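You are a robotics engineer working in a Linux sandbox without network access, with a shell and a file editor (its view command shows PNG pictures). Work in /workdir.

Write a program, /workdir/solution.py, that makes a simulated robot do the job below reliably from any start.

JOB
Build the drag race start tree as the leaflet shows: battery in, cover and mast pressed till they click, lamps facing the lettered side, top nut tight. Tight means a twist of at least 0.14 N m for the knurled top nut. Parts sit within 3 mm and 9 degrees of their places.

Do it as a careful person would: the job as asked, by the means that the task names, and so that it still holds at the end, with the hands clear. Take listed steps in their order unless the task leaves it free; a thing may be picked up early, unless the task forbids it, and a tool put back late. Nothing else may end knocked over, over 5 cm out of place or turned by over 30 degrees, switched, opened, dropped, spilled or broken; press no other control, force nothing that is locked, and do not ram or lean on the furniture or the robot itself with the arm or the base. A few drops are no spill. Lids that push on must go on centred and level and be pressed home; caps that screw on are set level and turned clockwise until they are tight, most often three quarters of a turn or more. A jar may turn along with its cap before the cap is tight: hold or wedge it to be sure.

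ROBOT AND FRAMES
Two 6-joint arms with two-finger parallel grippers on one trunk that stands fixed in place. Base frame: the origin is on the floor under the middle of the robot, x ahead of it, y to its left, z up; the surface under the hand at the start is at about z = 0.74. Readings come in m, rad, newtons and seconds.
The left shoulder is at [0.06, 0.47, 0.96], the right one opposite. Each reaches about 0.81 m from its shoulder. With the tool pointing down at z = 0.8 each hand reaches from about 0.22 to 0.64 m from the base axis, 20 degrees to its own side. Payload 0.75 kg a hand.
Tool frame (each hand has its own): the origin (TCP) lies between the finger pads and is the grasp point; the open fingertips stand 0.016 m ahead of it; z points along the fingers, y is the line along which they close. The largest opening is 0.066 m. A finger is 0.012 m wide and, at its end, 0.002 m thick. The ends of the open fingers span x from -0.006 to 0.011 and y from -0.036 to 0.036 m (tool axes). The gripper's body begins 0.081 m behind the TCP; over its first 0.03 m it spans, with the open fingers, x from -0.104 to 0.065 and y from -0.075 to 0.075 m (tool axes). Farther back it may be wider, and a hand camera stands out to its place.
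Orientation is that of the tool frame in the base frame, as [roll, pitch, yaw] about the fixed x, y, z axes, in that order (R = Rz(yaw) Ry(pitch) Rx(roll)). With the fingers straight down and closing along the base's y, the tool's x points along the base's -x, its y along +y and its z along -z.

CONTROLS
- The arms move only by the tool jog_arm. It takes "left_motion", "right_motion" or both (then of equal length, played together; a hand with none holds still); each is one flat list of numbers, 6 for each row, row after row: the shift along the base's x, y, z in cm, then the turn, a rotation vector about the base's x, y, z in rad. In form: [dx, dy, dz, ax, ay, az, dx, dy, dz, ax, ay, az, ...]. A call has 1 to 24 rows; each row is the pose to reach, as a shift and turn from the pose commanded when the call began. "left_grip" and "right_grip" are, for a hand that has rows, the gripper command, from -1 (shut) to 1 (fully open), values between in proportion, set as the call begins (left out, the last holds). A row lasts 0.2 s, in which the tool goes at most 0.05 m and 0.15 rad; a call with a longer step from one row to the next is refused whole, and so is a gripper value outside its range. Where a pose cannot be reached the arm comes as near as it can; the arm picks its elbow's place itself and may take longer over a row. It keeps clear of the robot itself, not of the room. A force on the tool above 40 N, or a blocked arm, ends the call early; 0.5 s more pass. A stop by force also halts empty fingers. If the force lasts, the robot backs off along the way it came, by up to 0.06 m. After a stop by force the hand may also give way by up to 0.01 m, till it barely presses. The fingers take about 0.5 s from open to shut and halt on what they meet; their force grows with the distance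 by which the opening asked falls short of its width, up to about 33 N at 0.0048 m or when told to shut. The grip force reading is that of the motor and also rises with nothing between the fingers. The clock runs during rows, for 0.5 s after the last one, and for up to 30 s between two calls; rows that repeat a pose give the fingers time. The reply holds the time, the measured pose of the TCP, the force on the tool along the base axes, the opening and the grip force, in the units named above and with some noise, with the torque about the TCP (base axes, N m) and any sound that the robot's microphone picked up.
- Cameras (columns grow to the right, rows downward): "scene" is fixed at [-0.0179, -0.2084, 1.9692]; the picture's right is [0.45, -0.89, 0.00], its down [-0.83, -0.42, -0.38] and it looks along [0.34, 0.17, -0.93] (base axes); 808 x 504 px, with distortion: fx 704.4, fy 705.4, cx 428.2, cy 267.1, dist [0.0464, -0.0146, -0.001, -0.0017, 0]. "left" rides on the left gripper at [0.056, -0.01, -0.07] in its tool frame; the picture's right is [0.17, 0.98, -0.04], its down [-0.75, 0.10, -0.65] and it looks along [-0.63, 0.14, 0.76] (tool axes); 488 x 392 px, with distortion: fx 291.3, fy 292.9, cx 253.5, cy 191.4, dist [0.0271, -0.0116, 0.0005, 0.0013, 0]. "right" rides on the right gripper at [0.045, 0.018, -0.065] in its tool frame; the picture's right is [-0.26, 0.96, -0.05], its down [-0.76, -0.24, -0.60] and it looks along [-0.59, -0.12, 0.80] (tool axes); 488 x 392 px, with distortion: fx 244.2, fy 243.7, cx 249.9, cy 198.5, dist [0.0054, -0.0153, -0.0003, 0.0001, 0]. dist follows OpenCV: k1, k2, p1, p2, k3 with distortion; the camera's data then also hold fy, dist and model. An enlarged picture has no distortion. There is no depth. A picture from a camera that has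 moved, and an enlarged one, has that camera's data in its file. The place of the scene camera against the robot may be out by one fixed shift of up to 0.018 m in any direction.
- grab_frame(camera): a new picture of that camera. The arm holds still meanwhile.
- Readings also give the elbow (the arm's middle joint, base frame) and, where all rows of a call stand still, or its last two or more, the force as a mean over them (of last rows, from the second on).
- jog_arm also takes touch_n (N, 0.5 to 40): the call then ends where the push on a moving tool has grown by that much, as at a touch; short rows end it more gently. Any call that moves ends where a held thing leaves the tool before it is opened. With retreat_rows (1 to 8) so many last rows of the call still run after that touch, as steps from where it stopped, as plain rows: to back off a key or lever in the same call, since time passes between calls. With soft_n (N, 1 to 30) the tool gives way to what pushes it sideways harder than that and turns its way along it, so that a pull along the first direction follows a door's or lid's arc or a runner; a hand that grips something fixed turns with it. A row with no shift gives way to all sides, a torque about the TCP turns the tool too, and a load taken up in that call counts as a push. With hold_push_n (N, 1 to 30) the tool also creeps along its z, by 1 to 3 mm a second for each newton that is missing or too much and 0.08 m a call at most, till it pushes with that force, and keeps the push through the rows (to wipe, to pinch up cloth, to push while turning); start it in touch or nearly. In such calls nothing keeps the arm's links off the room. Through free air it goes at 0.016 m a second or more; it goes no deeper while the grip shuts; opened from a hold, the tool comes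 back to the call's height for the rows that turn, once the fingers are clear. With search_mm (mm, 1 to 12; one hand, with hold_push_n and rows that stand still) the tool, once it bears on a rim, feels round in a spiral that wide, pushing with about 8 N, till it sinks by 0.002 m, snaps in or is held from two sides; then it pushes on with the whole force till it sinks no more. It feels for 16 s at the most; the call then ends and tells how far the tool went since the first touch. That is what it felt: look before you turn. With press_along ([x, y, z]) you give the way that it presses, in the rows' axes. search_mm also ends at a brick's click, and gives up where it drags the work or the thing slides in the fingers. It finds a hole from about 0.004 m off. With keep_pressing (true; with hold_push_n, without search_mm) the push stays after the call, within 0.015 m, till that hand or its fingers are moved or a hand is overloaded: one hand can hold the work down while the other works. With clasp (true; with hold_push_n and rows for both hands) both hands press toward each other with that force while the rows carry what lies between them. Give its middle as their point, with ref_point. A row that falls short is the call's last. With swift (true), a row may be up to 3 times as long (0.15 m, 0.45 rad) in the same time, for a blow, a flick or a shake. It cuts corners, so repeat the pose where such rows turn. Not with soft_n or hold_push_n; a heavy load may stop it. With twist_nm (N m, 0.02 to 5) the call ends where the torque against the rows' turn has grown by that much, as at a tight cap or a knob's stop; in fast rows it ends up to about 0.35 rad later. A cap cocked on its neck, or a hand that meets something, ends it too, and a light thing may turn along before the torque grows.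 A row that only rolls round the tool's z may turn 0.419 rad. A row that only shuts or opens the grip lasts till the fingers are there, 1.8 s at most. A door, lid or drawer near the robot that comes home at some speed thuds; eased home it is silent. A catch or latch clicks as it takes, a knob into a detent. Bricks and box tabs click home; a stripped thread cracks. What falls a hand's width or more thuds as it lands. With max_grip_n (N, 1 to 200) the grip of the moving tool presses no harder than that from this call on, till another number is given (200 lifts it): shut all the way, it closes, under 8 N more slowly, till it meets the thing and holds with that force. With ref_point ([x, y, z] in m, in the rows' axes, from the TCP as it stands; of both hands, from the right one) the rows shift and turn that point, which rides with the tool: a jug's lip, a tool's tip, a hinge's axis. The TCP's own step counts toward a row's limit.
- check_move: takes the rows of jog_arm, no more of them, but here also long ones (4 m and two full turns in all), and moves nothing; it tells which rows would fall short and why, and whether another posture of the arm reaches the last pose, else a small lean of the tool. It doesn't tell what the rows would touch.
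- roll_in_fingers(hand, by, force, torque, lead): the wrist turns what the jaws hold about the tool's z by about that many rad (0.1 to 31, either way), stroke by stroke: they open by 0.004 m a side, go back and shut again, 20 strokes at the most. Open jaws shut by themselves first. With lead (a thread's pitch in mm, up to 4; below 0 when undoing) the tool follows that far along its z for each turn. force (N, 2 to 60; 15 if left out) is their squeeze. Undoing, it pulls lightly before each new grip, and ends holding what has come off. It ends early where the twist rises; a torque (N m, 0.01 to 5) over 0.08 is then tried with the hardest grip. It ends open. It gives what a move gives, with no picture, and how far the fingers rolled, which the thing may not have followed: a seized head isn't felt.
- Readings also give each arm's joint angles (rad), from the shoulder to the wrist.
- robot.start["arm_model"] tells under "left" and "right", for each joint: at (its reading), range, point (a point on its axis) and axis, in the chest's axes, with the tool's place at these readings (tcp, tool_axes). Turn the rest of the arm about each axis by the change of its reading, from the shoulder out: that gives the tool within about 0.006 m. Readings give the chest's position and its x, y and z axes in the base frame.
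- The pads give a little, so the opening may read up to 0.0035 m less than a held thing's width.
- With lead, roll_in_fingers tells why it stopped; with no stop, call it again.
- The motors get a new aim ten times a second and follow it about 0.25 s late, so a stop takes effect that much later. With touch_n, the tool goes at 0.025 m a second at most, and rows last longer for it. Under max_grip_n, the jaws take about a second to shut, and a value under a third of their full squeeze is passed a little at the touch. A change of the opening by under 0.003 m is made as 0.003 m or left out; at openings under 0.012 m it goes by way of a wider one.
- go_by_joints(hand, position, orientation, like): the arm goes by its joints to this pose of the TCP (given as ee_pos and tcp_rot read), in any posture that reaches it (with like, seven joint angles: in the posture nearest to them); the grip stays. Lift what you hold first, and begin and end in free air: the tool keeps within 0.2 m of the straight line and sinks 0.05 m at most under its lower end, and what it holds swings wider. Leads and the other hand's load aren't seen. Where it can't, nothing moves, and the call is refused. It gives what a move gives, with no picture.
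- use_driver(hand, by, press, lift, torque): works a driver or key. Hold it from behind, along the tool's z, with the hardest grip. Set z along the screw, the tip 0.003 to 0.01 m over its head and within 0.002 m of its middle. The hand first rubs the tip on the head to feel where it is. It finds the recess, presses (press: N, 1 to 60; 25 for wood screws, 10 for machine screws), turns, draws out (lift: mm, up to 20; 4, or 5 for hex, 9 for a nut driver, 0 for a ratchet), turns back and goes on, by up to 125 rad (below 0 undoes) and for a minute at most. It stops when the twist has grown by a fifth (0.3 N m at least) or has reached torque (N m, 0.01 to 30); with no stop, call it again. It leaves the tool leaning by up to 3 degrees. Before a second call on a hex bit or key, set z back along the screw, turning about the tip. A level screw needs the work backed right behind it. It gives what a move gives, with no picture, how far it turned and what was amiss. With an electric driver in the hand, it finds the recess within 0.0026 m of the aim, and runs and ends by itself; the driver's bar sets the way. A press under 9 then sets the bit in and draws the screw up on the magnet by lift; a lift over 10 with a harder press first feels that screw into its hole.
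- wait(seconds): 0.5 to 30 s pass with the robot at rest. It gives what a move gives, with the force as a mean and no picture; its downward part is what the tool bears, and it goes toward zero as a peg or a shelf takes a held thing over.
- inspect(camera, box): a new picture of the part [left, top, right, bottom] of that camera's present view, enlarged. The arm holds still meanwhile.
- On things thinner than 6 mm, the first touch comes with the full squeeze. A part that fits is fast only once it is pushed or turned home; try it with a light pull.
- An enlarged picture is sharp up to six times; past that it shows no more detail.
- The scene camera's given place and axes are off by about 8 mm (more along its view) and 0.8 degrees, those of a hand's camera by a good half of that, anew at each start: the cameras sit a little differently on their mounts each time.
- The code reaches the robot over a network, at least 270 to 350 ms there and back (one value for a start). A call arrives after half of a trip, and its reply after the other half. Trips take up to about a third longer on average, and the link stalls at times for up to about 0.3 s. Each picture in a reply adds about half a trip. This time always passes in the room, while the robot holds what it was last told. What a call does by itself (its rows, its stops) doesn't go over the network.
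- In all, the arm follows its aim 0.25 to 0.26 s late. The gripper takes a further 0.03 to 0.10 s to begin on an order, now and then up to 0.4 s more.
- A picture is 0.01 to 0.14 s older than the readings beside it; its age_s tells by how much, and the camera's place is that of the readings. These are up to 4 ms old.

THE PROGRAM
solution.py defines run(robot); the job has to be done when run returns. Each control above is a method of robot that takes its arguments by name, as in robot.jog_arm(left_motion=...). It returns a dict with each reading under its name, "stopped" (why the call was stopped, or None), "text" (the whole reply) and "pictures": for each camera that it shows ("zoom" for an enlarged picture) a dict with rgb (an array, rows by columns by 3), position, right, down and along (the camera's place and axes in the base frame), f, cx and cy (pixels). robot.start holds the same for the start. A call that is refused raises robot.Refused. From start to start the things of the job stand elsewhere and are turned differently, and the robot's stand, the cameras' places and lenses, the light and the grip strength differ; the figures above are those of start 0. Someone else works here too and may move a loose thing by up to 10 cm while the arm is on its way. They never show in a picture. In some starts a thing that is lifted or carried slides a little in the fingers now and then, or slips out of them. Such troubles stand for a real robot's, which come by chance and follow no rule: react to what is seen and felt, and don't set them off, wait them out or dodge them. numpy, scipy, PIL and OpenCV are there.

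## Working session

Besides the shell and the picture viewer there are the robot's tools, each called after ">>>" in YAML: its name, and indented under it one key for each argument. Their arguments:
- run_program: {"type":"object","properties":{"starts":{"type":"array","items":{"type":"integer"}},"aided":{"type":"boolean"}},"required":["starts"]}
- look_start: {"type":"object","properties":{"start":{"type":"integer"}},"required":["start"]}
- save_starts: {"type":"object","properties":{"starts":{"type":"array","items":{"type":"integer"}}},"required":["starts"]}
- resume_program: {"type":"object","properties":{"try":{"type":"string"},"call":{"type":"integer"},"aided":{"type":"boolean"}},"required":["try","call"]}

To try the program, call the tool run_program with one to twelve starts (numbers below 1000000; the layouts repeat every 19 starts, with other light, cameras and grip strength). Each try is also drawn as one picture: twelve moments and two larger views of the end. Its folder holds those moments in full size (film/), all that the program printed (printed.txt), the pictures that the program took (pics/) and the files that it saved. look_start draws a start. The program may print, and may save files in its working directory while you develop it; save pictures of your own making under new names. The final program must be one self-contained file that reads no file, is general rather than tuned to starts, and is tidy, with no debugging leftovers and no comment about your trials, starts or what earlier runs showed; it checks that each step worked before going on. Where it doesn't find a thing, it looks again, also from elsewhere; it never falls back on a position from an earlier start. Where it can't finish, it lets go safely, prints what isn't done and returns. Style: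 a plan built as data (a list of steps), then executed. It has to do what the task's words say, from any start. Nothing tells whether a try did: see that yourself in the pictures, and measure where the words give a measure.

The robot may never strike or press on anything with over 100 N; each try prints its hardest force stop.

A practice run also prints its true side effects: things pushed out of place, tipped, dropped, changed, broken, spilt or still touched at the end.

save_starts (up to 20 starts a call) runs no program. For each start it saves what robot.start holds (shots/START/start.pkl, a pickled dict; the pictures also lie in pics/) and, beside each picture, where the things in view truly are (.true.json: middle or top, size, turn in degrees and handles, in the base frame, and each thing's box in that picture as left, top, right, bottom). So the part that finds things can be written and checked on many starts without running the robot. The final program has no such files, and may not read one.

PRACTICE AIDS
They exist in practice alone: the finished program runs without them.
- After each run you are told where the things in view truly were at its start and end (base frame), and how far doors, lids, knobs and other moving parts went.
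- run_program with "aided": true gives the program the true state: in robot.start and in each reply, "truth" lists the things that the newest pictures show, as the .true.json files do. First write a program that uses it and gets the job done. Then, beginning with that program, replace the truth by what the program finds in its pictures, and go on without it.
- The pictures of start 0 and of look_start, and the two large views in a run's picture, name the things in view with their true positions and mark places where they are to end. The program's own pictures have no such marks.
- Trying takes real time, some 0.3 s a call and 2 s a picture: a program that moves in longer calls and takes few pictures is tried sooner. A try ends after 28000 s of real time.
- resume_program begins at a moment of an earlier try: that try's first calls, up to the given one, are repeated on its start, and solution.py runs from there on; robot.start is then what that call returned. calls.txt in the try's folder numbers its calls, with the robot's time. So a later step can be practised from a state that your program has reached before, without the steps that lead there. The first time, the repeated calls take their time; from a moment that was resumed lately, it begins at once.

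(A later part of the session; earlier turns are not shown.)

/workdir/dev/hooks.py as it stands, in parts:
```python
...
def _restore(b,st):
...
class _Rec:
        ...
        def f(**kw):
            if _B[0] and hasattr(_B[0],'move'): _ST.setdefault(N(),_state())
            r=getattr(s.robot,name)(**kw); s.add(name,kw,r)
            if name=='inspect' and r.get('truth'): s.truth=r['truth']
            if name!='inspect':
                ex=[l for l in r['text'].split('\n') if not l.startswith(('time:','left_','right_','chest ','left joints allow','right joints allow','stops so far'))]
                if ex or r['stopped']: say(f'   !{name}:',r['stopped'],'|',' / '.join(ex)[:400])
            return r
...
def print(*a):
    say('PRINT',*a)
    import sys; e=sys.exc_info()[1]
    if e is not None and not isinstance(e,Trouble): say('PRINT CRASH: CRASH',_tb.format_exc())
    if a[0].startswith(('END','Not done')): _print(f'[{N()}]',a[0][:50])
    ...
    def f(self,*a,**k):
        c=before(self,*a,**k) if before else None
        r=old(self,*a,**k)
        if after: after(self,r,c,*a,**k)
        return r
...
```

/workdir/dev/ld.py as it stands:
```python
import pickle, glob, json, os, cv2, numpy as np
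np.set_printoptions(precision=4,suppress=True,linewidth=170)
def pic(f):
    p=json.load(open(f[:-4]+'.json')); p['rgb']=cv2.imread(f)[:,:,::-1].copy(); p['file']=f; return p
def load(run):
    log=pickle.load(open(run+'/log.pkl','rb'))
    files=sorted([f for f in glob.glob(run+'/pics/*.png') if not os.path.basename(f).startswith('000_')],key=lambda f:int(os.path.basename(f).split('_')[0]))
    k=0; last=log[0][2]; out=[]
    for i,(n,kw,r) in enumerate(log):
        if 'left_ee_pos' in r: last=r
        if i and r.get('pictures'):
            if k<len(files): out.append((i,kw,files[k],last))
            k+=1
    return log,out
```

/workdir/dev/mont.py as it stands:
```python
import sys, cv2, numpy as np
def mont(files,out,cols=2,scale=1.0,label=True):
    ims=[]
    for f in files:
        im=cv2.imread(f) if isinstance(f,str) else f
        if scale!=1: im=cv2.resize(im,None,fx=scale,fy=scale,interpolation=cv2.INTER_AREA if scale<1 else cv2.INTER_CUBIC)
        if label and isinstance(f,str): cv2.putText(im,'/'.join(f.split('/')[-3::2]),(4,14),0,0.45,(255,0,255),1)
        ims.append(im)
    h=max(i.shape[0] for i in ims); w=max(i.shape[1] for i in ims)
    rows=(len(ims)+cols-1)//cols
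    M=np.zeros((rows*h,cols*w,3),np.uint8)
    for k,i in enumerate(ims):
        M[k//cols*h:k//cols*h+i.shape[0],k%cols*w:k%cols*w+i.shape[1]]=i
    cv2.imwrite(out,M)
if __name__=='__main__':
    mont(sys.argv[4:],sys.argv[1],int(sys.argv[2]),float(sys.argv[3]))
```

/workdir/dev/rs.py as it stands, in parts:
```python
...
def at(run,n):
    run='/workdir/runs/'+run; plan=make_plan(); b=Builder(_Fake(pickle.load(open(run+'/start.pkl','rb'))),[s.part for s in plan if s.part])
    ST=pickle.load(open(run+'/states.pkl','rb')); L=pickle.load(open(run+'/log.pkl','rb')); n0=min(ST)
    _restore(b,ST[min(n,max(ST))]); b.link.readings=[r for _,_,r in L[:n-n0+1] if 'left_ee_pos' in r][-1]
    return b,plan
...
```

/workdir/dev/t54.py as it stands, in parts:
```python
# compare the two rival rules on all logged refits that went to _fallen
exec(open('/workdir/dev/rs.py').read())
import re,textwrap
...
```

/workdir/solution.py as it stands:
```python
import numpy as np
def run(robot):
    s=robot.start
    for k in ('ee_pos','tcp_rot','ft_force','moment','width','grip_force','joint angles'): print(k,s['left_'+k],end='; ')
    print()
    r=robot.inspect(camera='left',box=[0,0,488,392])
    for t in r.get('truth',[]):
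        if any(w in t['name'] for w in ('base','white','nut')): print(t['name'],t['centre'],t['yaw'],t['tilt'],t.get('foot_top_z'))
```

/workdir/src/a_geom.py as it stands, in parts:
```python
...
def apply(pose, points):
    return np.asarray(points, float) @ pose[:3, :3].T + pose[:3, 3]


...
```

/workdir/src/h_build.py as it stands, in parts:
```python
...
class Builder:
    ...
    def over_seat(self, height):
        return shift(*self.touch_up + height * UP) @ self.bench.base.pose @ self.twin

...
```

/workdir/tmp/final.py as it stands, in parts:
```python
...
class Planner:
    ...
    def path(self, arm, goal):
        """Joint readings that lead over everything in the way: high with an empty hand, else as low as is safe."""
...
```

```bash
cd /workdir && cp tmp/final_038.py solution.py
cat dev/rs.py; cat dev/t47.py; cat src/f_bench.py
```

```text
# offline: restore the builder's state at a call of a run
exec(open('/workdir/dev/common.py').read()); _src=open('/workdir/dev/hooks.py').read(); exec(_src[:_src.index('class _Rec')]); exec(_src[_src.index('def mmr'):_src.index('def draw')])
class _Fake:
    def __init__(s,st): s.start=st
def at(run,n):
    run='/workdir/runs/'+run; plan=make_plan(); b=Builder(_Fake(pickle.load(open(run+'/start.pkl','rb'))),[s.part for s in plan if s.part])
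    ST=pickle.load(open(run+'/states.pkl','rb')); L=pickle.load(open(run+'/log.pkl','rb')); n0=min(ST)
    _restore(b,ST[min(n,max(ST))]); b.link.readings=[r for _,_,r in L[:n-n0+1] if 'left_ee_pos' in r][-1]
    return b,plan
def view_at(run,n,b=None):
    b=b or at(run,n)[0]; run='/workdir/runs/'+run
    L=pickle.load(open(run+'/log.pkl','rb')); n0=min(pickle.load(open(run+'/states.pkl','rb')))
    files=sorted(glob.glob(run+'/pics/*zoom.png'),key=lambda f:int(os.path.basename(f).split('_')[0]))
    idx=[i+n0 for i,(c,_,_) in enumerate(L) if c=='inspect']; files=files[-len(idx):]
    v=View(pic(files[idx.index(n)])); cam=L[n-n0][1]['camera']
    v.pose=b.bench.scene if cam=='scene' else b.arm.pose@b.arm.mount
    return v
def over(v,items,zoom=1,crop=None):
    im=cv2.resize(v.rgb[:,:,::-1],None,fx=zoom,fy=zoom,interpolation=cv2.INTER_CUBIC)
    for pts,col in zip(items,((255,0,255),(255,255,0),(0,255,0))):
        for p in (v.project(pts[v.shows(pts)])+0.5)*zoom-0.5: cv2.circle(im,tuple(np.round(p*16).astype(int).tolist()),14,col,-1,cv2.LINE_AA,4)
    if crop is not None:
        c=((v.project(items[0].mean(0))+0.5)*zoom).astype(int); im=im[max(c[1]-crop,0):c[1]+crop,max(c[0]-crop,0):c[0]+crop]
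    return im
# corner-first statistics
import glob,re,numpy as np,sys
def vec(l): return np.array(re.search(r'\] +\S+(?: \d+)? \[([^\]]*)\]',l).group(1).split(),float)
for d in sorted(sum((glob.glob('/workdir/runs/%s_start*'%r) for r in sys.argv[1:]),[])):
    L=[l for l in open(d+'/trace.txt') if re.search(r'\] +(lower|WIGGLE|rub|press \d+) ',l)]; out=[]
    for i,l in enumerate(L):
        if ' rub ' in l:
            a,b,c,e=vec(L[i-2]),vec(L[i-1]),vec(l),vec(L[i+1])
            out.append('%.1f>%.1f d%.1f e%.1f z%.1f'%(a[2],b[2],np.hypot(*(b-a)[:2]),np.hypot(*c[:2]),e[2]))
    if out: print(d[-12:-9]+'/'+d[-3:],' | '.join(out))

# ---------------------------------------------------------------- the bench: what lies where
# The world frame is the mat's: z up from its surface, x along its grid and away from the robot.

TABLE_GUESS = 0.74
WORK_AREA = np.array(list(product(np.linspace(0.2, 0.65, 16), np.linspace(-0.46, 0.44, 31), (0.02,))))
MAT_SIZE = np.array([0.294, 0.544])
MAT_RIM = 22 * MM               # from the outermost crossings of the grid to the mat's edge
TABLE = np.eye(4), ((-1, -1, -1), (1, 1, 0))
THROAT = 91 * MM                # how far the mast may pass the underside of a held pod


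class Part:
    """One thing of the kit: its seat on the base and the height there at which it first meets the tree, in mm."""

    def __init__(self, name, kind, tint=None, seat=(0, 0, 0), mouth=0.0):
        self.name, self.kind, self.tint = name, kind, tint
        self.nominal_seat, self.nominal_entry = np.array(seat) * MM, (mouth - seat[2]) * MM
        self.pose = None
        self.seen_tint = np.zeros(3)
        self.seated = False
        self.resize(1.0)

    def resize(self, scale):
        self.scale = scale
        self.shape = self.kind.shape.placed(scale=scale)
        self.boxes = np.array(self.kind.boxes) * MM * scale
        self.seat, self.entry = shift(*self.nominal_seat * scale), self.nominal_entry * scale
        self.release = max(0.0, self.entry - THROAT)
        self.corners = np.array(list(product(*zip(self.boxes[:, 0].min(0), self.boxes[:, 1].max(0)))))
        self.middle, self.skin = self.boxes[0].mean(0), self.shape.rows[self.shape.rows[:, 10] == 0, :3]
        self.twins = np.array([upright((0, 0, 0), yaw) for yaw in np.arange(0, 6.28, max(self.kind.period, np.pi / 6))])

    @property
    def place(self):
        return apply(self.pose, self.middle)

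    def lowest(self, pose):
        return apply(pose, self.skin)[:, 2].min()

    def rests(self):
        """The poses in which it can lie on the table with its middle over the origin; upright first."""
        turns = [(0, 0, 0), (QUARTER, 0, 0), (np.pi, 0, 0), (0, QUARTER, 0), (-QUARTER, 0, 0), (0, -QUARTER, 0)]
        return [self.lying(turn(vector), (0, 0)) for vector in turns[:{MAST: 2, NUT: 3, COVER: 4}.get(self.kind)]]

    def period(self, rest):
        return self.kind.period if abs(rest[2, 2]) > 0.99 else 2 * np.pi

    def both_ways(self, pose):
        """The pose and, unless that makes no difference, the same turned end for end."""
        place = apply(pose, self.middle)
        return [upright(place, flip) @ shift(*-place) @ pose for flip in np.arange(0, self.period(pose) - 0.001, np.pi)]

    def lying(self, axes, spot):
        return frame(axes, np.r_[spot - (axes @ self.middle)[:2], -(self.corners @ axes[2]).min()])


def grey_of(view, bare):
    return np.median(view.colours(bare) if len(bare) else view.rgb.reshape(-1, 3), 0)


def tint_at(view, part, pose, blockers=()):
    """The colour of a part's paint against the mat's grey, as a vector that grows with saturation."""
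    points = np.array(part.kind.paint).reshape(-1, 3) * MM * part.scale
    points = apply(pose, points[~hidden(apply(inverse(pose), view.eye), points, part.shape.solids, -0.2 * MM)])
    points = points[view.shows(points) & ~hidden(view.eye, points, blockers, MM)]
    if not len(points):
        return np.zeros(3)
    tints = np.log((view.colours(points) + 20) / (view.cache["grey"] + 20))
    tints -= tints.mean(1, keepdims=True)
    return tints[np.argsort(norm(tints))[len(tints) // 2:]].mean(0)


def tint_match(tint, name):
    """Above zero where a measured tint is the named colour."""
    along = tint @ TINTS[name]
    return 0.12 - norm(tint) if name == "white" else along - 2 * norm(tint - along * np.array(TINTS[name])) - 0.04


def part_spheres(part, pose):
    """Small spheres that fill a part's boxes."""
    points = [list(product(*(np.linspace(a + 2 * MM, b - 2 * MM, 2 + int((b - a) / 0.02)) for a, b in box.T)))
              for box in part.boxes]
    points = apply(pose, np.vstack(points))
    return np.c_[points, np.full(len(points), 2 * MM)]


class Obstacles:
    """Boxes, each given by a pose and its two corners in that pose's frame."""

    def __init__(self, boxes):
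        self.into = np.array([inverse(pose @ shift(*np.mean(corners, 0))) for pose, corners in boxes])
        self.halves = np.array([np.ptp(corners, axis=0) / 2 for _, corners in boxes])

    def distance(self, points):
        local = (points @ self.into[:, :3, :3].reshape(-1, 3).T).reshape(points.shape[:-1] + (-1, 3))
        beyond = np.abs(local + self.into[:, :3, 3]) - self.halves
        return (norm(np.maximum(beyond, 0)) + np.minimum(beyond.max(-1), 0)).min(-1)

    def room(self, arm, q, spheres):
        """For each posture, the gap that is left round the forearm and the spheres that ride with the tool."""
        elbows, wrists, tools = arm.calibration.links(q)
        centres = spheres[:, :3] @ np.swapaxes(tools[:, :3, :3], 1, 2) + tools[:, None, :3, 3]
        return np.minimum((self.distance(centres) - spheres[:, 3]).min(1),
                          self.distance(np.linspace(elbows, wrists, 8)).min(0) - 50 * MM)


class Bench:
    """Finds the mat and the parts on it, and keeps track of them."""

    def __init__(self, link, arms, parts):
        self.link, self.arms = link, arms
        self.base, self.block = Part("base", BASE, "amber"), Part("mast holder", BLOCK)
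        self.parts = [self.base, self.block, *parts]
        self.mast = next(part for part in parts if part.kind is MAST)
        self.held = None
        self.sized = False
        self.refuted = []      # (kind, pose) of finds that a closer look did not bear out
        self.first_views = self.first_poses = None      # the scene camera's, and the parts' before the work
        self.bare = np.zeros((0, 3))              # the grid's crossings that have been seen
        self.low = self.high = np.zeros(2)        # and the corners of the mat as far as they tell
        self.scene_given = View(link.start["pictures"]["scene"]).given
        self._set_stand(shift(z=-TABLE_GUESS))

    def _set_stand(self, stand):
        self.stand, self.scene = stand, stand @ self.scene_given
        for arm in self.arms:
            arm.calibration.stand = stand

    def standing(self, *but):
        return [part for part in self.parts if part.pose is not None and part is not self.held and part not in but]

    def tree(self):
        return [part for part in self.parts if part.seated or part is self.base]

    def whole(self, part):
        """The parts that move as one with this one, each with its pose in this one's frame."""
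        if part is self.block and self.in_holder():
            return [(part, np.eye(4)), (self.mast, inverse(part.pose) @ self.mast.pose)]
        return [(other, other.seat) for other in self.tree()] if part is self.base else [(part, np.eye(4))]

    def in_holder(self):
        return {self.block, self.mast} <= set(self.standing()) and norm((self.block.place - self.mast.place)[:2]) < 5 * MM

    def shape_of(self, part):
        return sum((other.shape.placed(pose) for other, pose in self.whole(part)), Shape())

    def put(self, part, pose):
        for other, within in self.whole(part):
            other.pose = None if pose is None else pose @ within

    def forget(self, part):
        self.refuted.append((part.kind, part.pose))
        self.put(part, None)

    def missing(self):
        return [part for part in self.parts if part.pose is None and not part.seated]

    def things(self, *but):
        return sum((part.shape.placed(part.pose) for part in self.standing(*but)), Shape())

    def solids(self, *but):
        return self.things(*but).solids

    # ---- the scene camera

    def _scene_views(self, points):
        """The scene camera's whole view and enlarged tiles that cover the points."""
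        whole = self.link.picture("scene", self.scene)
        pixels = whole.project(points[whole.shows(points)])
        size = whole.size * np.clip(whole.pixels_per_mm(points.mean(0)) / 2.2, 1 / 6, 1) / 1.15
        counts = np.ceil(np.ptp(pixels, axis=0) / size / 1.08).astype(int)
        views = [whole]
        for corner in product(*map(np.linspace, pixels.min(0), pixels.max(0) - size, counts)):
            if ((pixels >= corner) & (pixels <= corner + size)).all(1).sum() > 2:
                rays = whole.rays(np.array([corner, corner + size]))
                views.append(self.link.picture("scene", self.scene, apply(self.scene, rays)))
        return views

    def find_mat(self):
        """Lay the world frame on the mat's grid; gives an overhead view of the mat."""
        views = self._scene_views(WORK_AREA)
        lines = [np.concatenate(part) for part in zip(*map(grid_lines, views[1:]))]
        found = grid_pose(lines, upright((0, 0, 0), -grid_heading(lines, self.scene)) @ self.scene)
        if found is None:
            raise Trouble("the mat is not to be seen")
        stand, middle = found @ inverse(self.scene_given), np.array([0.4, 0, TABLE_GUESS])
        self._set_stand(upright(apply(stand, middle), yaw_of(stand)) @ shift(*-middle))
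        self.scene = found
        for view in views:
            view.pose = self.scene
        self.first_views = views
        return self.overview(views)

    @property
    def unseen(self):
        """How much of the mat's depth and width has not been seen yet."""
        return np.maximum(MAT_SIZE - (self.high - self.low), 0)

    @property
    def area(self):
        """The part of the table on which things are looked for."""
        return self.low - self.unseen - (0.02, 0.11), self.high + self.unseen + (0.0, 0.01)

    def overview(self, views=None):
        if views is None:
            views = self._scene_views(np.array(list(product(*np.linspace(*self.area, 12).T, (0.0, 0.08)))))
        if self.unseen.max() > 5 * MM:
            table = (0.05, -0.6), (0.8, 0.65)
            self.bare = np.unique(np.vstack([self.bare, bare_mat(overhead(views, *table), *table)]), axis=0)
            if not len(self.bare):
                raise Trouble("the mat is not to be seen")
            self.low, self.high = self.bare.min(0)[:2] - MAT_RIM, self.bare.max(0)[:2] + MAT_RIM
        view = overhead(views, self.area[0] - 0.06, self.area[1] + 0.12)
        view.cache["grey"] = grey_of(view, self.bare[views[0].shows(self.bare)])
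        return view

    # ---- finding parts in an overhead view

    def _ground(self, part):
        return Obstacles([TABLE] + [(other.pose, box) for other in self.standing(part) for box in other.boxes])

    def _believable(self, view, part, fits, least):
        """Those of the fits that may well be the part, each at a place of its own, the best first."""
        ground, best = self._ground(part), []
        for one in sorted(fits, key=merit, reverse=True):
            white_end_up = part.kind is BATTERY and one.pose[2, 1] < -0.9
            by_shape = part.kind is POD or not part.tint or white_end_up or (one.share > 0.72 and one.count > 180)
            if (one.share > least and one.count > 30 and ground.distance(apply(one.pose, part.skin)).min() > -4 * MM
                    and (by_shape or tint_at(view, part, one.pose) @ TINTS[part.tint] > 0.12)
                    and sum(kind is part.kind and norm((pose - one.pose)[:3, 3]) < 8 * MM for kind, pose in self.refuted) < 2
                    and all(norm(apply(one.pose - other.pose, part.middle)) > 0.02 for other in best)):
                best.append(one)
        return best

    def _candidates(self, view, part, rests, wanted, effort):
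        """Fits of a part that rests on the table, at the likeliest free places."""
        ground, sights, shape = self._ground(part), [(view, self.solids())], self.shape_of(part)
        found = []
        for rest in rests:
            tried = []
            for _, pose in sweep(view, part.shape, rest, *self.area, part.period(rest)):
                place = apply(pose, part.middle)
                if ground.distance(place) > 3 * MM and all(norm(place - other) > 0.018 for other in tried):
                    tried.append(place)
                    found += [fit(sights, shape, start, ON_TABLE if self.sized else ANY_SIZE, reaches=WIDE_REACHES)
                              for start in part.both_ways(pose)]
                if len(tried) > wanted + 3:
                    break
        found = [one for one in found if one.pose[2, 2] > 0.9 or one.share > 0.72]
        return self._believable(view, part, found, 0.4 if len(self.whole(part)) > 1 else 0.65 - 0.05 * effort)

    def _fallen(self, view, part, least=0.55):
        """Fits of a part on any face, level or propped up, near its place or where the view shows something unaccounted for."""
        ground, sights = self._ground(part), [(view, self.solids(part))]
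        strange = view.masked(~view.near(self.things(part).seen(view.eye, np.eye(4))[:, :3], 3))
        pixels = list(busiest(strange, 3)) if part.pose is None else [view.project(part.place)]
        beyond = max(norm(part.corners - part.middle).max() - 0.035, 0)
        found = []
        for face, loose in product(part.rests(), (ON_TABLE, LEANING)):
            leans = [lean for lean in lattice(0.8, 0.27) if np.count_nonzero(lean) == (loose is LEANING)]
            guesses = []
            for pixel, lean in product(pixels, leans):
                rest = part.lying(turn(lean) @ face[:3, :3], (0, 0))
                spot = view.on_level(pixel, apply(rest, part.middle)[2])[:2]
                guesses += sweep(strange, part.shape, rest, spot - beyond, spot + beyond, part.period(rest))[:1]
            for _, guess in sorted(guesses, key=lambda entry: -entry[0])[:3]:
                for start in part.both_ways(guess):
                    pose = fit([(view, ())], part.shape, start, loose, reaches=WIDE_REACHES).pose
                    sight = view.eye - apply(pose, part.middle)
                    lifts = np.outer(np.arange(-0.02, 0.06, MM), sight / sight[2])
                    free = ground.distance(apply(pose, part.skin) + lifts[:, None]).min(1) > -0.5 * MM
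                    for lift in lifts[1:][free[1:] > free[:-1]]:
                        found.append(fit(sights, part.shape, shift(*lift) @ pose, loose))
                        skin = apply(found[-1].pose, part.skin)
                        propped = (ground.distance(skin) < np.minimum(skin[:, 2] - MM, 5 * MM)) | (skin[:, 0] > self.high[0])
                        found[-1].share -= (loose is LEANING) * (0.05 if propped.any() else 0.25)
        return self._believable(view, part, found, least)

    def find(self, view, effort=0, fallen=False):
        """Look for the missing parts: upright, with more effort on any face, or however they may have fallen."""
        for kind in (POD, BASE, COVER, BLOCK, BATTERY, NUT, MAST):
            wanted = [part for part in self.missing() if part.kind is kind]
            if wanted and kind is MAST and self.block.pose is not None and self._holds_mast(view, self.block.pose):
                self.mast.pose = self.block.pose @ shift(z=BLOCK_FLOOR * MM * self.block.scale)
            elif wanted and (effort or kind is not MAST):
                self._find_kind(view, wanted, effort, fallen)

    def _find_kind(self, view, wanted, effort, fallen):
        part = wanted[0]
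        found = self._candidates(view, part, part.rests()[:1], len(wanted), effort)
        if found and not self.sized and part.kind is POD and self._take_size(view, found):
            return self._find_kind(view, wanted, effort, fallen)
        if effort and part.kind not in (BASE, BLOCK) and (part.kind is NUT or sum(one.share > 0.8 for one in found) < len(wanted)):
            found += self._fallen(view, part) if fallen else self._candidates(view, part, part.rests()[1:], len(wanted), effort)
            found = self._believable(view, part, found, 0)
        if part.kind is BLOCK and not effort:
            found = [one for one in found if self._holds_mast(view, one.pose)]
        if found and part.kind is POD:
            self.name_pods(wanted, [(one.pose, tint_at(view, part, one.pose)) for one in found[:len(wanted)]])
        elif found:
            self.put(part, found[0].pose)

    def _take_size(self, view, pods):
        """All parts are made to one scale; measure it on those of the pods that are seen best."""
        measured = []
        for pod in pods:
            fits = [(fit([(view, ())], POD.shape.placed(scale=scale), pod.pose, ANY_SIZE, reaches=WIDE_REACHES), scale)
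                    for scale in np.linspace(0.91, 1.09, 7)]
            measured.append(max((found.share, found.scale * scale) for found, scale in fits))
        shares, scales = np.array(measured).T
        self.sized = shares.max() > 0.75
        for part in self.parts if self.sized else ():
            part.resize(float(np.median(scales[shares > shares.max() - 0.12])))
        return self.sized

    @staticmethod
    def name_pods(pods, sightings):
        """Share out (pose, tint) pairs among the pods by their colours; a tie changes nothing."""
        scores = np.array([[tint_match(tint, pod.tint) + 1e-3 * (pose is pod.pose) for pose, tint in sightings]
                           for pod in pods])
        for pod, one in zip(*linear_sum_assignment(scores, maximize=True)):
            pods[pod].pose, pods[pod].seen_tint = sightings[one] if scores[pod, one] > -0.25 else (None, np.zeros(3))

    def _holds_mast(self, view, holder):
        pose = holder @ shift(z=BLOCK_FLOOR * MM * self.block.scale)
        sights = [(view, self.solids() + self.block.shape.placed(holder).solids)]
        return fit(sights, self.mast.shape, pose, (MM, MM, FIXED, 0.01, 0.01, 0.02, FIXED)).share > 0.35

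    def review(self, effort):
        """Look anew for what is missing or no longer lies where it did; what is merely hidden keeps its place."""
        view = self.overview()
        if self.first_poses:
            kit = np.vstack([apply(pose, part.skin) for part, pose in self.first_poses])
            view = view.masked(new_edges(view, self.overview(self.first_views)) | view.near(kit, 12))
        doubted = [(part, part.pose) for part in self.standing(self.block, *self.tree()) if
                   fit([(view, self.solids(part))], part.shape, part.pose, ON_TABLE, reaches=WIDE_REACHES).share < 0.5]
        for part, _ in doubted:
            part.pose = None
        if doubted:
            self.find(view)
        for part, pose in doubted:
            if part.pose is None:
                part.pose = pose
        self.find(view, effort, fallen=bool(self.first_poses))

    # ---- the hand cameras

    def calibrate_camera(self, arm):
        """Find how the camera sits on the hand from the fingertips in its pictures."""
        sights = []
        for width in (36 * MM, FULL_WIDTH):
            arm.grip(width, rows=2)
            view = arm.picture(apply(arm.pose, rectangle(22, width / MM / 2 + 18, 5) * MM))
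            view.pose = arm.mount
            sights.append((view, finger_shape(arm.width)))
        axes = arm.mount[:3, :3].T
        offsets = np.vstack([lattice(15 * MM, MM, *axes[:2]) + axes[2] * depth for depth in np.linspace(-18, 18, 13) * MM])
        scores = sum(matches(view, shape, np.eye(4), offsets, 1.0, count=60) for view, shape in sights)
        found = fit([(view, ()) for view, _ in sights], [shape for _, shape in sights], shift(*offsets[scores.argmax()]),
                    CAMERA_SLACK, prior=np.eye(4))
        if found.share > 0.5:
            arm.mount, arm.mount_known = inverse(found.pose) @ arm.mount, True

    def look(self, arm):
        """A picture of the hand's camera, placed by the mat's grid."""
        if not arm.mount_known and self.held is None:
            self.calibrate_camera(arm)
        view, mat = arm.picture(), (self.low - self.unseen, self.high + self.unseen)
        bare = self.bare[view.shows(self.bare) & ~hidden(view.eye, self.bare, self.in_hand_solids(arm), 0)]
        found = grid_pose(grid_lines(view, *mat), view.pose)
        if found is None and len(bare) > 30:
            nearest = bare[np.argsort(norm(bare - view.eye))[:150]]
            found = grid_pose(grid_lines(arm.picture(nearest), *mat), view.pose)
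        if found is not None:
            self._take_bearing(arm, view, found)
        view.cache["grey"] = grey_of(view, bare)
        return view

    def _take_bearing(self, arm, view, over_grid):
        """Tell the grid's cell by the things in view, and let the arm's calibration learn from the camera's pose."""
        expected, view.pose = view.pose, over_grid
        doubt = arm.calibration.uncertainty(arm.q) + 2.5 * MM
        things, blockers = self.things(), self.in_hand_solids(arm)
        crowded = view.shows(things.seen(view.eye, np.eye(4), blockers)[:, :3]).sum() > 800
        cells = lattice(0.06 if crowded else min(2.5 * doubt, 0.06), GRID)
        scores = matches(view, things, np.eye(4), cells, 1.2, blockers, 300)
        best = np.argmax(scores - np.minimum(0.02 * (norm((view.eye - cells - expected[:3, 3])[:, :2]) / doubt) ** 2, 0.3))
        view.pose = shift(*-cells[best]) @ over_grid
        surprise = gap(expected, view.pose)
        if norm(surprise[:2]) > 5 * doubt or abs(surprise[2]) > 3 * doubt or norm(surprise[3:]) > 15 * doubt:
            if not crowded or scores[best] < 0.55:
                view.pose = expected
                return
            arm.calibration.samples.clear()
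        arm.calibration.learn(arm.q, view.pose @ inverse(arm.mount))

    def in_hand_solids(self, arm, *but):
        shape = finger_solids(arm.width)
        if self.held is not None and self.held not in but:
            shape += self.held.shape.placed(arm.load)
        return shape.placed(arm.pose).solids

    def sights(self, arm, views, *but):
        blockers = self.in_hand_solids(arm, *but) + self.solids(*but)
        return [(view, blockers) for view in views]

    def refit(self, arm, part, views):
        """Put right the pose of a thing that lies about where it is expected; it is forgotten if it is not there."""
        if part is self.mast and self.in_holder():
            part = self.block
        members = [other for other, _ in self.whole(part)]
        shape, sights = self.shape_of(part), self.sights(arm, views, *members)
        ways = part.both_ways(part.pose) if part.kind in (POD, MAST, BATTERY) else [part.pose]
        starts = list(ways)
        for reach, swing in ((12 * MM, 0.1), (25 * MM, 0.6)):
            starts += [seek(views[0], shape, start, reach, swing, blockers=sights[0][1]) for start in ways]
            found = best_fit(sights, shape, starts, ON_TABLE)
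            if found.share > (0.5 if part is self.base else 0.7):
                break
        if part is self.base and found.count < 40:
            return False
        if part is not self.base and found.share < (0.85 if tilt_of(part.pose) > 0.1 else 0.6):
            tipped = [] if part is self.block else self._fallen(self.overview(views[:1]), part, max(found.share, 0.55))
            rivals = [best_fit(sights, shape, [one.pose], LEANING if one is found else ON_TABLE) for one in (found, *tipped)]
            found = max(found, *rivals, key=lambda one: one.count * (one.share - 0.5 + 0.05 * (one is found)))
        if found.share < (0.35 if len(members) > 1 else 0.52):
            self.forget(part)
            return False
        self.put(part, found.pose)
        if part.kind is POD:
            part.seen_tint = max(part.seen_tint, tint_at(views[0], part, part.pose, sights[0][1]), key=norm)
            pods = [pod for pod in self.standing() if pod.kind is POD and not pod.seated]
            self.name_pods(pods, [(pod.pose, pod.seen_tint) for pod in pods])
        return part.pose is not None

    def refit_held(self, arm, views):
        """Measure how the held part sits in the fingers."""
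        part, tool = self.held, arm.pose
        sights, starts = self.sights(arm, views, part), [tool @ arm.load]
        loose, axes = (3 * MM, 0.5 * MM, 2 * MM, 0.02, 0.05, 0.02, FIXED), tool[:3, :3]
        if part.kind is MAST:      # too slim for its turn to be seen, and so long that a slight lean matters
            loose = loose[:5] + (FIXED, FIXED)
            axes = np.c_[unit(np.cross(tool[:3, 1], starts[0][:3, 2])), tool[:3, 1], starts[0][:3, 2]]
            starts += [tool @ frame(turn((lean, 0, 0)), TIP) @ shift(*-TIP) @ arm.load for lean in (-0.018, 0.018)]
        found = best_fit(sights, part.shape, starts, loose, axes, starts[0])
        for reach, swing in ((18 * MM, 0.5), (4 * MM, 0.25), (35 * MM, 0.8)):
            slid = [seek(views[0], part.shape, start, reach, swing, tool[:3, [2, 0, 1]], sights[0][1]) for start in starts]
            slid = best_fit(sights, part.shape, slid, loose, axes)
            if slid.share > found.share + 0.08:
                found = slid
            if found.share > 0.6:
                break
        if found.share > 0.45:
            arm.load = inverse(tool) @ found.pose

    def mouth(self, part):
        """The tree, in the base's frame, with only those edges that lie round the place where the part goes in."""
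        shape = self.shape_of(self.base)
        away = shape.rows[:, :3] - part.seat[:3, 3] - part.entry * UP
        shape.rows = shape.rows[(norm(away[:, :2]) < norm(part.corners[0, :2]) + 13 * MM) & (away[:, 2] > -25 * MM)]
        return shape

    def mouth_error(self, arm, part, views):
        """How far the place where the part goes in lies from where the tree's pose has it."""
        found = best_fit(self.sights(arm, views, *self.tree()), self.mouth(part), [self.base.pose],
                         (2 * MM, 2 * MM, 0.15 * MM, FIXED, FIXED, 0.03, FIXED), prior=self.base.pose)
        place = part.seat[:3, 3] + part.entry * UP
        return (apply(found.pose, place) - apply(self.base.pose, place)) * (found.share > 0.4)

    def find_in_seat(self, arm, part, views):
        """The pose of a part that was let go in or over its seat, or None if it is not to be seen there."""
        seat, sights = self.base.pose @ part.seat, self.sights(arm, views, part)
        loose = (2 * MM,) * 3 + (0.03,) * 3 + (FIXED,)
        found = best_fit(sights, part.shape, [seat, shift(z=4 * MM) @ seat], loose)
        if found.share < 0.7:
            rises = np.outer(np.arange(0, part.entry + 2 * MM, MM), UP)
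            caught = shift(*rises[matches(views[0], part.shape, seat, rises, 1.2, sights[0][1]).argmax()]) @ seat
            askew = seek(views[0], part.shape, shift(z=part.entry) @ seat, 15 * MM, 0.4, blockers=sights[0][1])
            other = best_fit(sights, part.shape, [caught, askew], LEANING)
            found = other if other.share > found.share + 0.1 else found
        return found.pose if found.share > 0.5 else None
```

```bash
cd /workdir && md5sum solution.py && cat dev/common.py && cat > dev/t55.py <<'EOF'
# height of the lower fingertip over the white pod through the nut's strokes
exec(open('/workdir/dev/rs.py').read())
import sys
for d in sorted(sum((glob.glob('/workdir/runs/%s_start*'%r) for r in sys.argv[1:]),[])):
    run=os.path.basename(d)
    tr=open(d+'/trace.txt').read().split('\n')
    tw=[int(l[1:l.index(']')]) for l in tr if 'TWIST' in l]
    if not tw: continue
    ST=pickle.load(open(d+'/states.pkl','rb')); L=pickle.load(open(d+'/log.pkl','rb')); n0=min(ST)
    b,plan=at(run,tw[0]); out=[]
    def h(n,m=None):
        _restore(b,ST[m or n]); b.link.readings=[r for _,_,r in L[:n-n0+1] if 'left_ee_pos' in r][-1]
        a=b.arm; tips=apply(a.pose,[TIP+(0,s*a.width/2,0) for s in(-1,1)])
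        return (tips[:,2].min()-b.over_seat(0)[2,3])*1000
    for k,n in enumerate(tw[:-1]):
        pic_n=next(i+n0 for i in range(n-n0,len(L)) if L[i][0]=='inspect')
        grip_n=next(i+n0 for i in range(pic_n-n0,len(L)) if any(k.endswith('_grip') for k in L[i][1]))
        out.append('%.1f>%.1f(%.1f) g%.1f'%(h(n),min(h(i) for i in range(n,pic_n)),h(pic_n+1),h(grip_n)))
    print(run,' | '.join(out))
EOF
OMP_NUM_THREADS=1 python3 dev/t55.py 037 033
```

```text
38016a4cfbcb9f1ee0bf0cbbbb5107b6  solution.py
import sys; sys.path.insert(0,'/workdir/dev')
from ld import *
from mont import mont
import time
for _f in sorted(glob.glob('/workdir/src/[a-y]_*.py')): exec(compile(open(_f).read(),_f,'exec'))
def truth(log):
    T={}
    for n,kw,r in log[:25]:
        for t in r.get('truth',[]):
            if 'size' in t: T.setdefault((t['name'],round(t['centre'][0],2),round(t['centre'][1],2)),t)
    return list(T.values())
def toolpose(r,h): return frame(Rotation.from_euler('xyz',r[h+'_tcp_rot']).as_matrix(),r[h+'_ee_pos'])
033_start251 11.8>9.9(10.8) g6.6 | 5.6>5.4(6.3) g5.7 | 5.4>4.8(6.3) g6.5 | 6.0>4.9(4.4) g6.8 | 6.5>6.0(8.4) g6.7 | 4.8>4.7(6.3) g3.9 | 3.0>2.5(5.1) g8.5 | 6.8>4.6(5.5) g6.3
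033_start252 10.5>10.4(10.1) g8.4 | 7.4>5.8(5.8) g6.6 | 5.6>5.5(5.9) g5.9 | 4.7>4.1(4.0) g6.3 | 4.7>4.1(4.2) g7.1
033_start253 9.9>9.7(9.5) g6.7 | 4.8>4.8(5.7) g6.7 | 5.5>5.5(5.6) g6.1 | 5.1>4.8(5.2) g6.5 | 6.1>5.9(5.2) g6.2 | 4.8>4.7(5.6) g6.5 | 4.9>4.8(4.8) g6.4 | 6.1>6.0(5.7) g6.5
033_start254 8.6>8.0(8.4) g7.3 | 5.6>5.6(8.2) g7.0 | 5.9>5.8(7.0) g6.3 | 4.9>4.8(6.6) g6.5 | 5.1>4.9(5.6) g7.0 | 6.5>6.2(6.4) g8.1 | 7.3>7.0(8.9) g7.1
033_start255 7.6>3.9(5.1) g6.0 | 3.9>3.4(3.7) g6.7 | 4.5>4.4(4.3) g6.2 | 4.3>4.2(6.1) g7.7 | 5.1>5.0(5.4) g7.1 | 5.4>5.0(5.7) g6.5
033_start256 9.3>4.9(4.6) g5.6 | 5.1>5.1(6.0) g4.5 | 2.5>2.4(5.1) g6.2 | 4.4>4.4(6.8) g6.8 | 5.4>4.0(6.5) g7.0 | 6.2>5.2(6.1) g6.1 | 4.4>4.2(5.6) g6.5
033_start257 10.4>8.7(8.1) g5.7 | 3.9>3.1(3.7) g6.0 | 5.1>4.3(4.3) g7.8 | 6.1>5.9(6.9) g6.6 | 5.0>5.0(7.0) g6.8 | 5.2>5.1(5.6) g5.8 | 4.3>4.3(5.2) g5.4 | 4.0>3.9(3.5) g7.1
033_start258 10.4>9.1(8.7) g5.5 | 4.5>3.1(3.8) g7.1 | 5.8>5.5(5.6) g7.4 | 5.3>5.3(6.4) g6.4 | 4.6>4.6(6.1) g7.7 | 5.7>5.7(7.8) g7.0
033_start259 11.6>11.6(14.1) g7.5 | 6.7>6.7(7.1) g6.2 | 5.4>5.4(7.1) g6.7 | 5.4>5.2(5.8) g6.1 | 4.6>4.5(5.0) g6.3 | 5.5>5.5(6.0) g5.2 | 3.6>3.6(4.7) g6.1
033_start268 8.8>1.2(1.1) g8.7 | 5.7>4.3(4.3) g7.7 | 5.2>4.9(5.0) g5.3 | 3.6>1.4(0.3) g6.5 | 4.7>4.7(6.5) g5.3 | 4.0>2.6(1.9) g6.3
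033_start269 10.5>10.2(9.9) g5.6 | 4.2>3.7(4.3) g5.9 | 4.9>4.4(6.0) g5.6 | 5.2>5.1(5.0) g5.7 | 5.1>5.1(6.9) g6.9 | 4.7>4.7(5.5) g5.5 | 3.9>3.7(3.9) g6.5
037_start260 7.5>7.1(8.1) g7.3 | 5.7>5.6(5.6) g7.1 | 6.0>4.0(4.3) g6.2 | 4.7>3.2(3.0) g6.2 | 3.9>3.8(4.1) g6.8 | 6.3>6.2(6.8) g3.3 | 1.8>1.8(2.4) g6.5
037_start261 9.4>8.0(8.4) g7.5 | 5.4>5.4(7.0) g7.3 | 6.2>6.2(7.5) g7.0 | 4.9>4.9(5.6) g6.2 | 4.5>3.8(4.6) g4.1 | 3.0>2.4(3.2) g6.9
037_start262 8.3>2.7(2.2) g7.4 | 5.6>4.7(4.8) g5.6 | 3.4>0.2(2.1) g7.0 | 5.6>4.2(3.4) g4.7 | 3.1>0.8(0.6) g2.8 | 1.4>0.6(1.9) g4.8
037_start263 8.8>7.5(7.4) g6.9 | 6.1>5.2(5.9) g6.0 | 5.6>5.0(4.7) g6.0 | 4.6>4.5(5.2) g6.8 | 5.1>4.9(5.1) g6.8 | 6.0>5.8(6.0) g7.2
037_start264 10.1>5.4(7.3) g5.5 | 4.4>2.5(2.6) g6.6 | 3.9>3.5(3.7) g7.0 | 6.7>6.7(7.9) g7.3 | 6.5>4.9(5.3) g6.8 | 5.4>5.4(5.6) g5.7 | 4.1>3.9(6.3) g7.2
037_start265 11.8>8.7(8.9) g5.6 | 2.9>0.6(-0.3) g7.4 | 6.1>1.3(4.5) g6.8 | 4.4>0.3(1.0) g6.7 | 5.1>4.2(7.2) g8.6 | 6.6>2.7(1.7) g6.5 | 5.4>5.4(8.1) g7.2
037_start266 10.5>7.0(8.1) g6.8 | 5.3>4.7(4.6) g6.6 | 5.0>2.5(3.0) g7.0 | 5.0>3.9(3.7) g6.8 | 5.2>1.1(1.7) g6.9 | 4.9>3.9(3.6) g7.1 | 4.9>4.9(5.1) g8.0 | 6.6>6.5(7.9) g6.0
037_start267 8.9>4.5(5.2) g5.8 | 3.0>3.0(3.8) g6.9 | 5.1>4.8(4.7) g7.0 | 5.4>3.5(3.4) g7.2 | 5.0>4.4(5.9) g5.4 | 4.5>4.3(3.9) g7.0
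037_start270 9.6>8.0(8.5) g5.5 | 4.2>4.2(5.0) g7.7 | 6.2>5.5(6.3) g5.3 | 3.8>3.3(5.3) g7.1 | 5.9>5.4(5.5) g6.9 | 5.4>4.4(5.1) g5.8 | 4.6>3.7(4.1) g6.7 | 5.0>4.6(4.7) g6.4
037_start271 9.8>8.0(8.2) g8.3 | 7.0>7.0(8.3) g6.1 | 5.5>5.5(6.9) g5.9 | 4.6>4.5(6.4) g5.9 | 5.0>4.5(5.0) g6.9
037_start272 9.3>8.8(8.8) g6.1 | 5.1>4.9(5.8) g6.9 | 6.0>5.8(6.5) g7.9 | 5.8>5.8(7.8) g6.8 | 5.4>5.4(6.1) g6.5 | 4.8>4.7(6.0) g7.7 | 6.7>6.6(7.9) g6.0 | 5.4>5.2(6.4) g7.2
037_start273 10.4>6.3(7.5) g6.6 | 5.7>5.5(5.6) g6.1 | 4.9>4.9(6.5) g6.1 | 4.9>4.4(6.6) g7.3 | 5.7>5.7(7.5) g7.7 | 6.1>6.1(6.2) g7.2 | 5.4>5.2(6.9) g6.3
```

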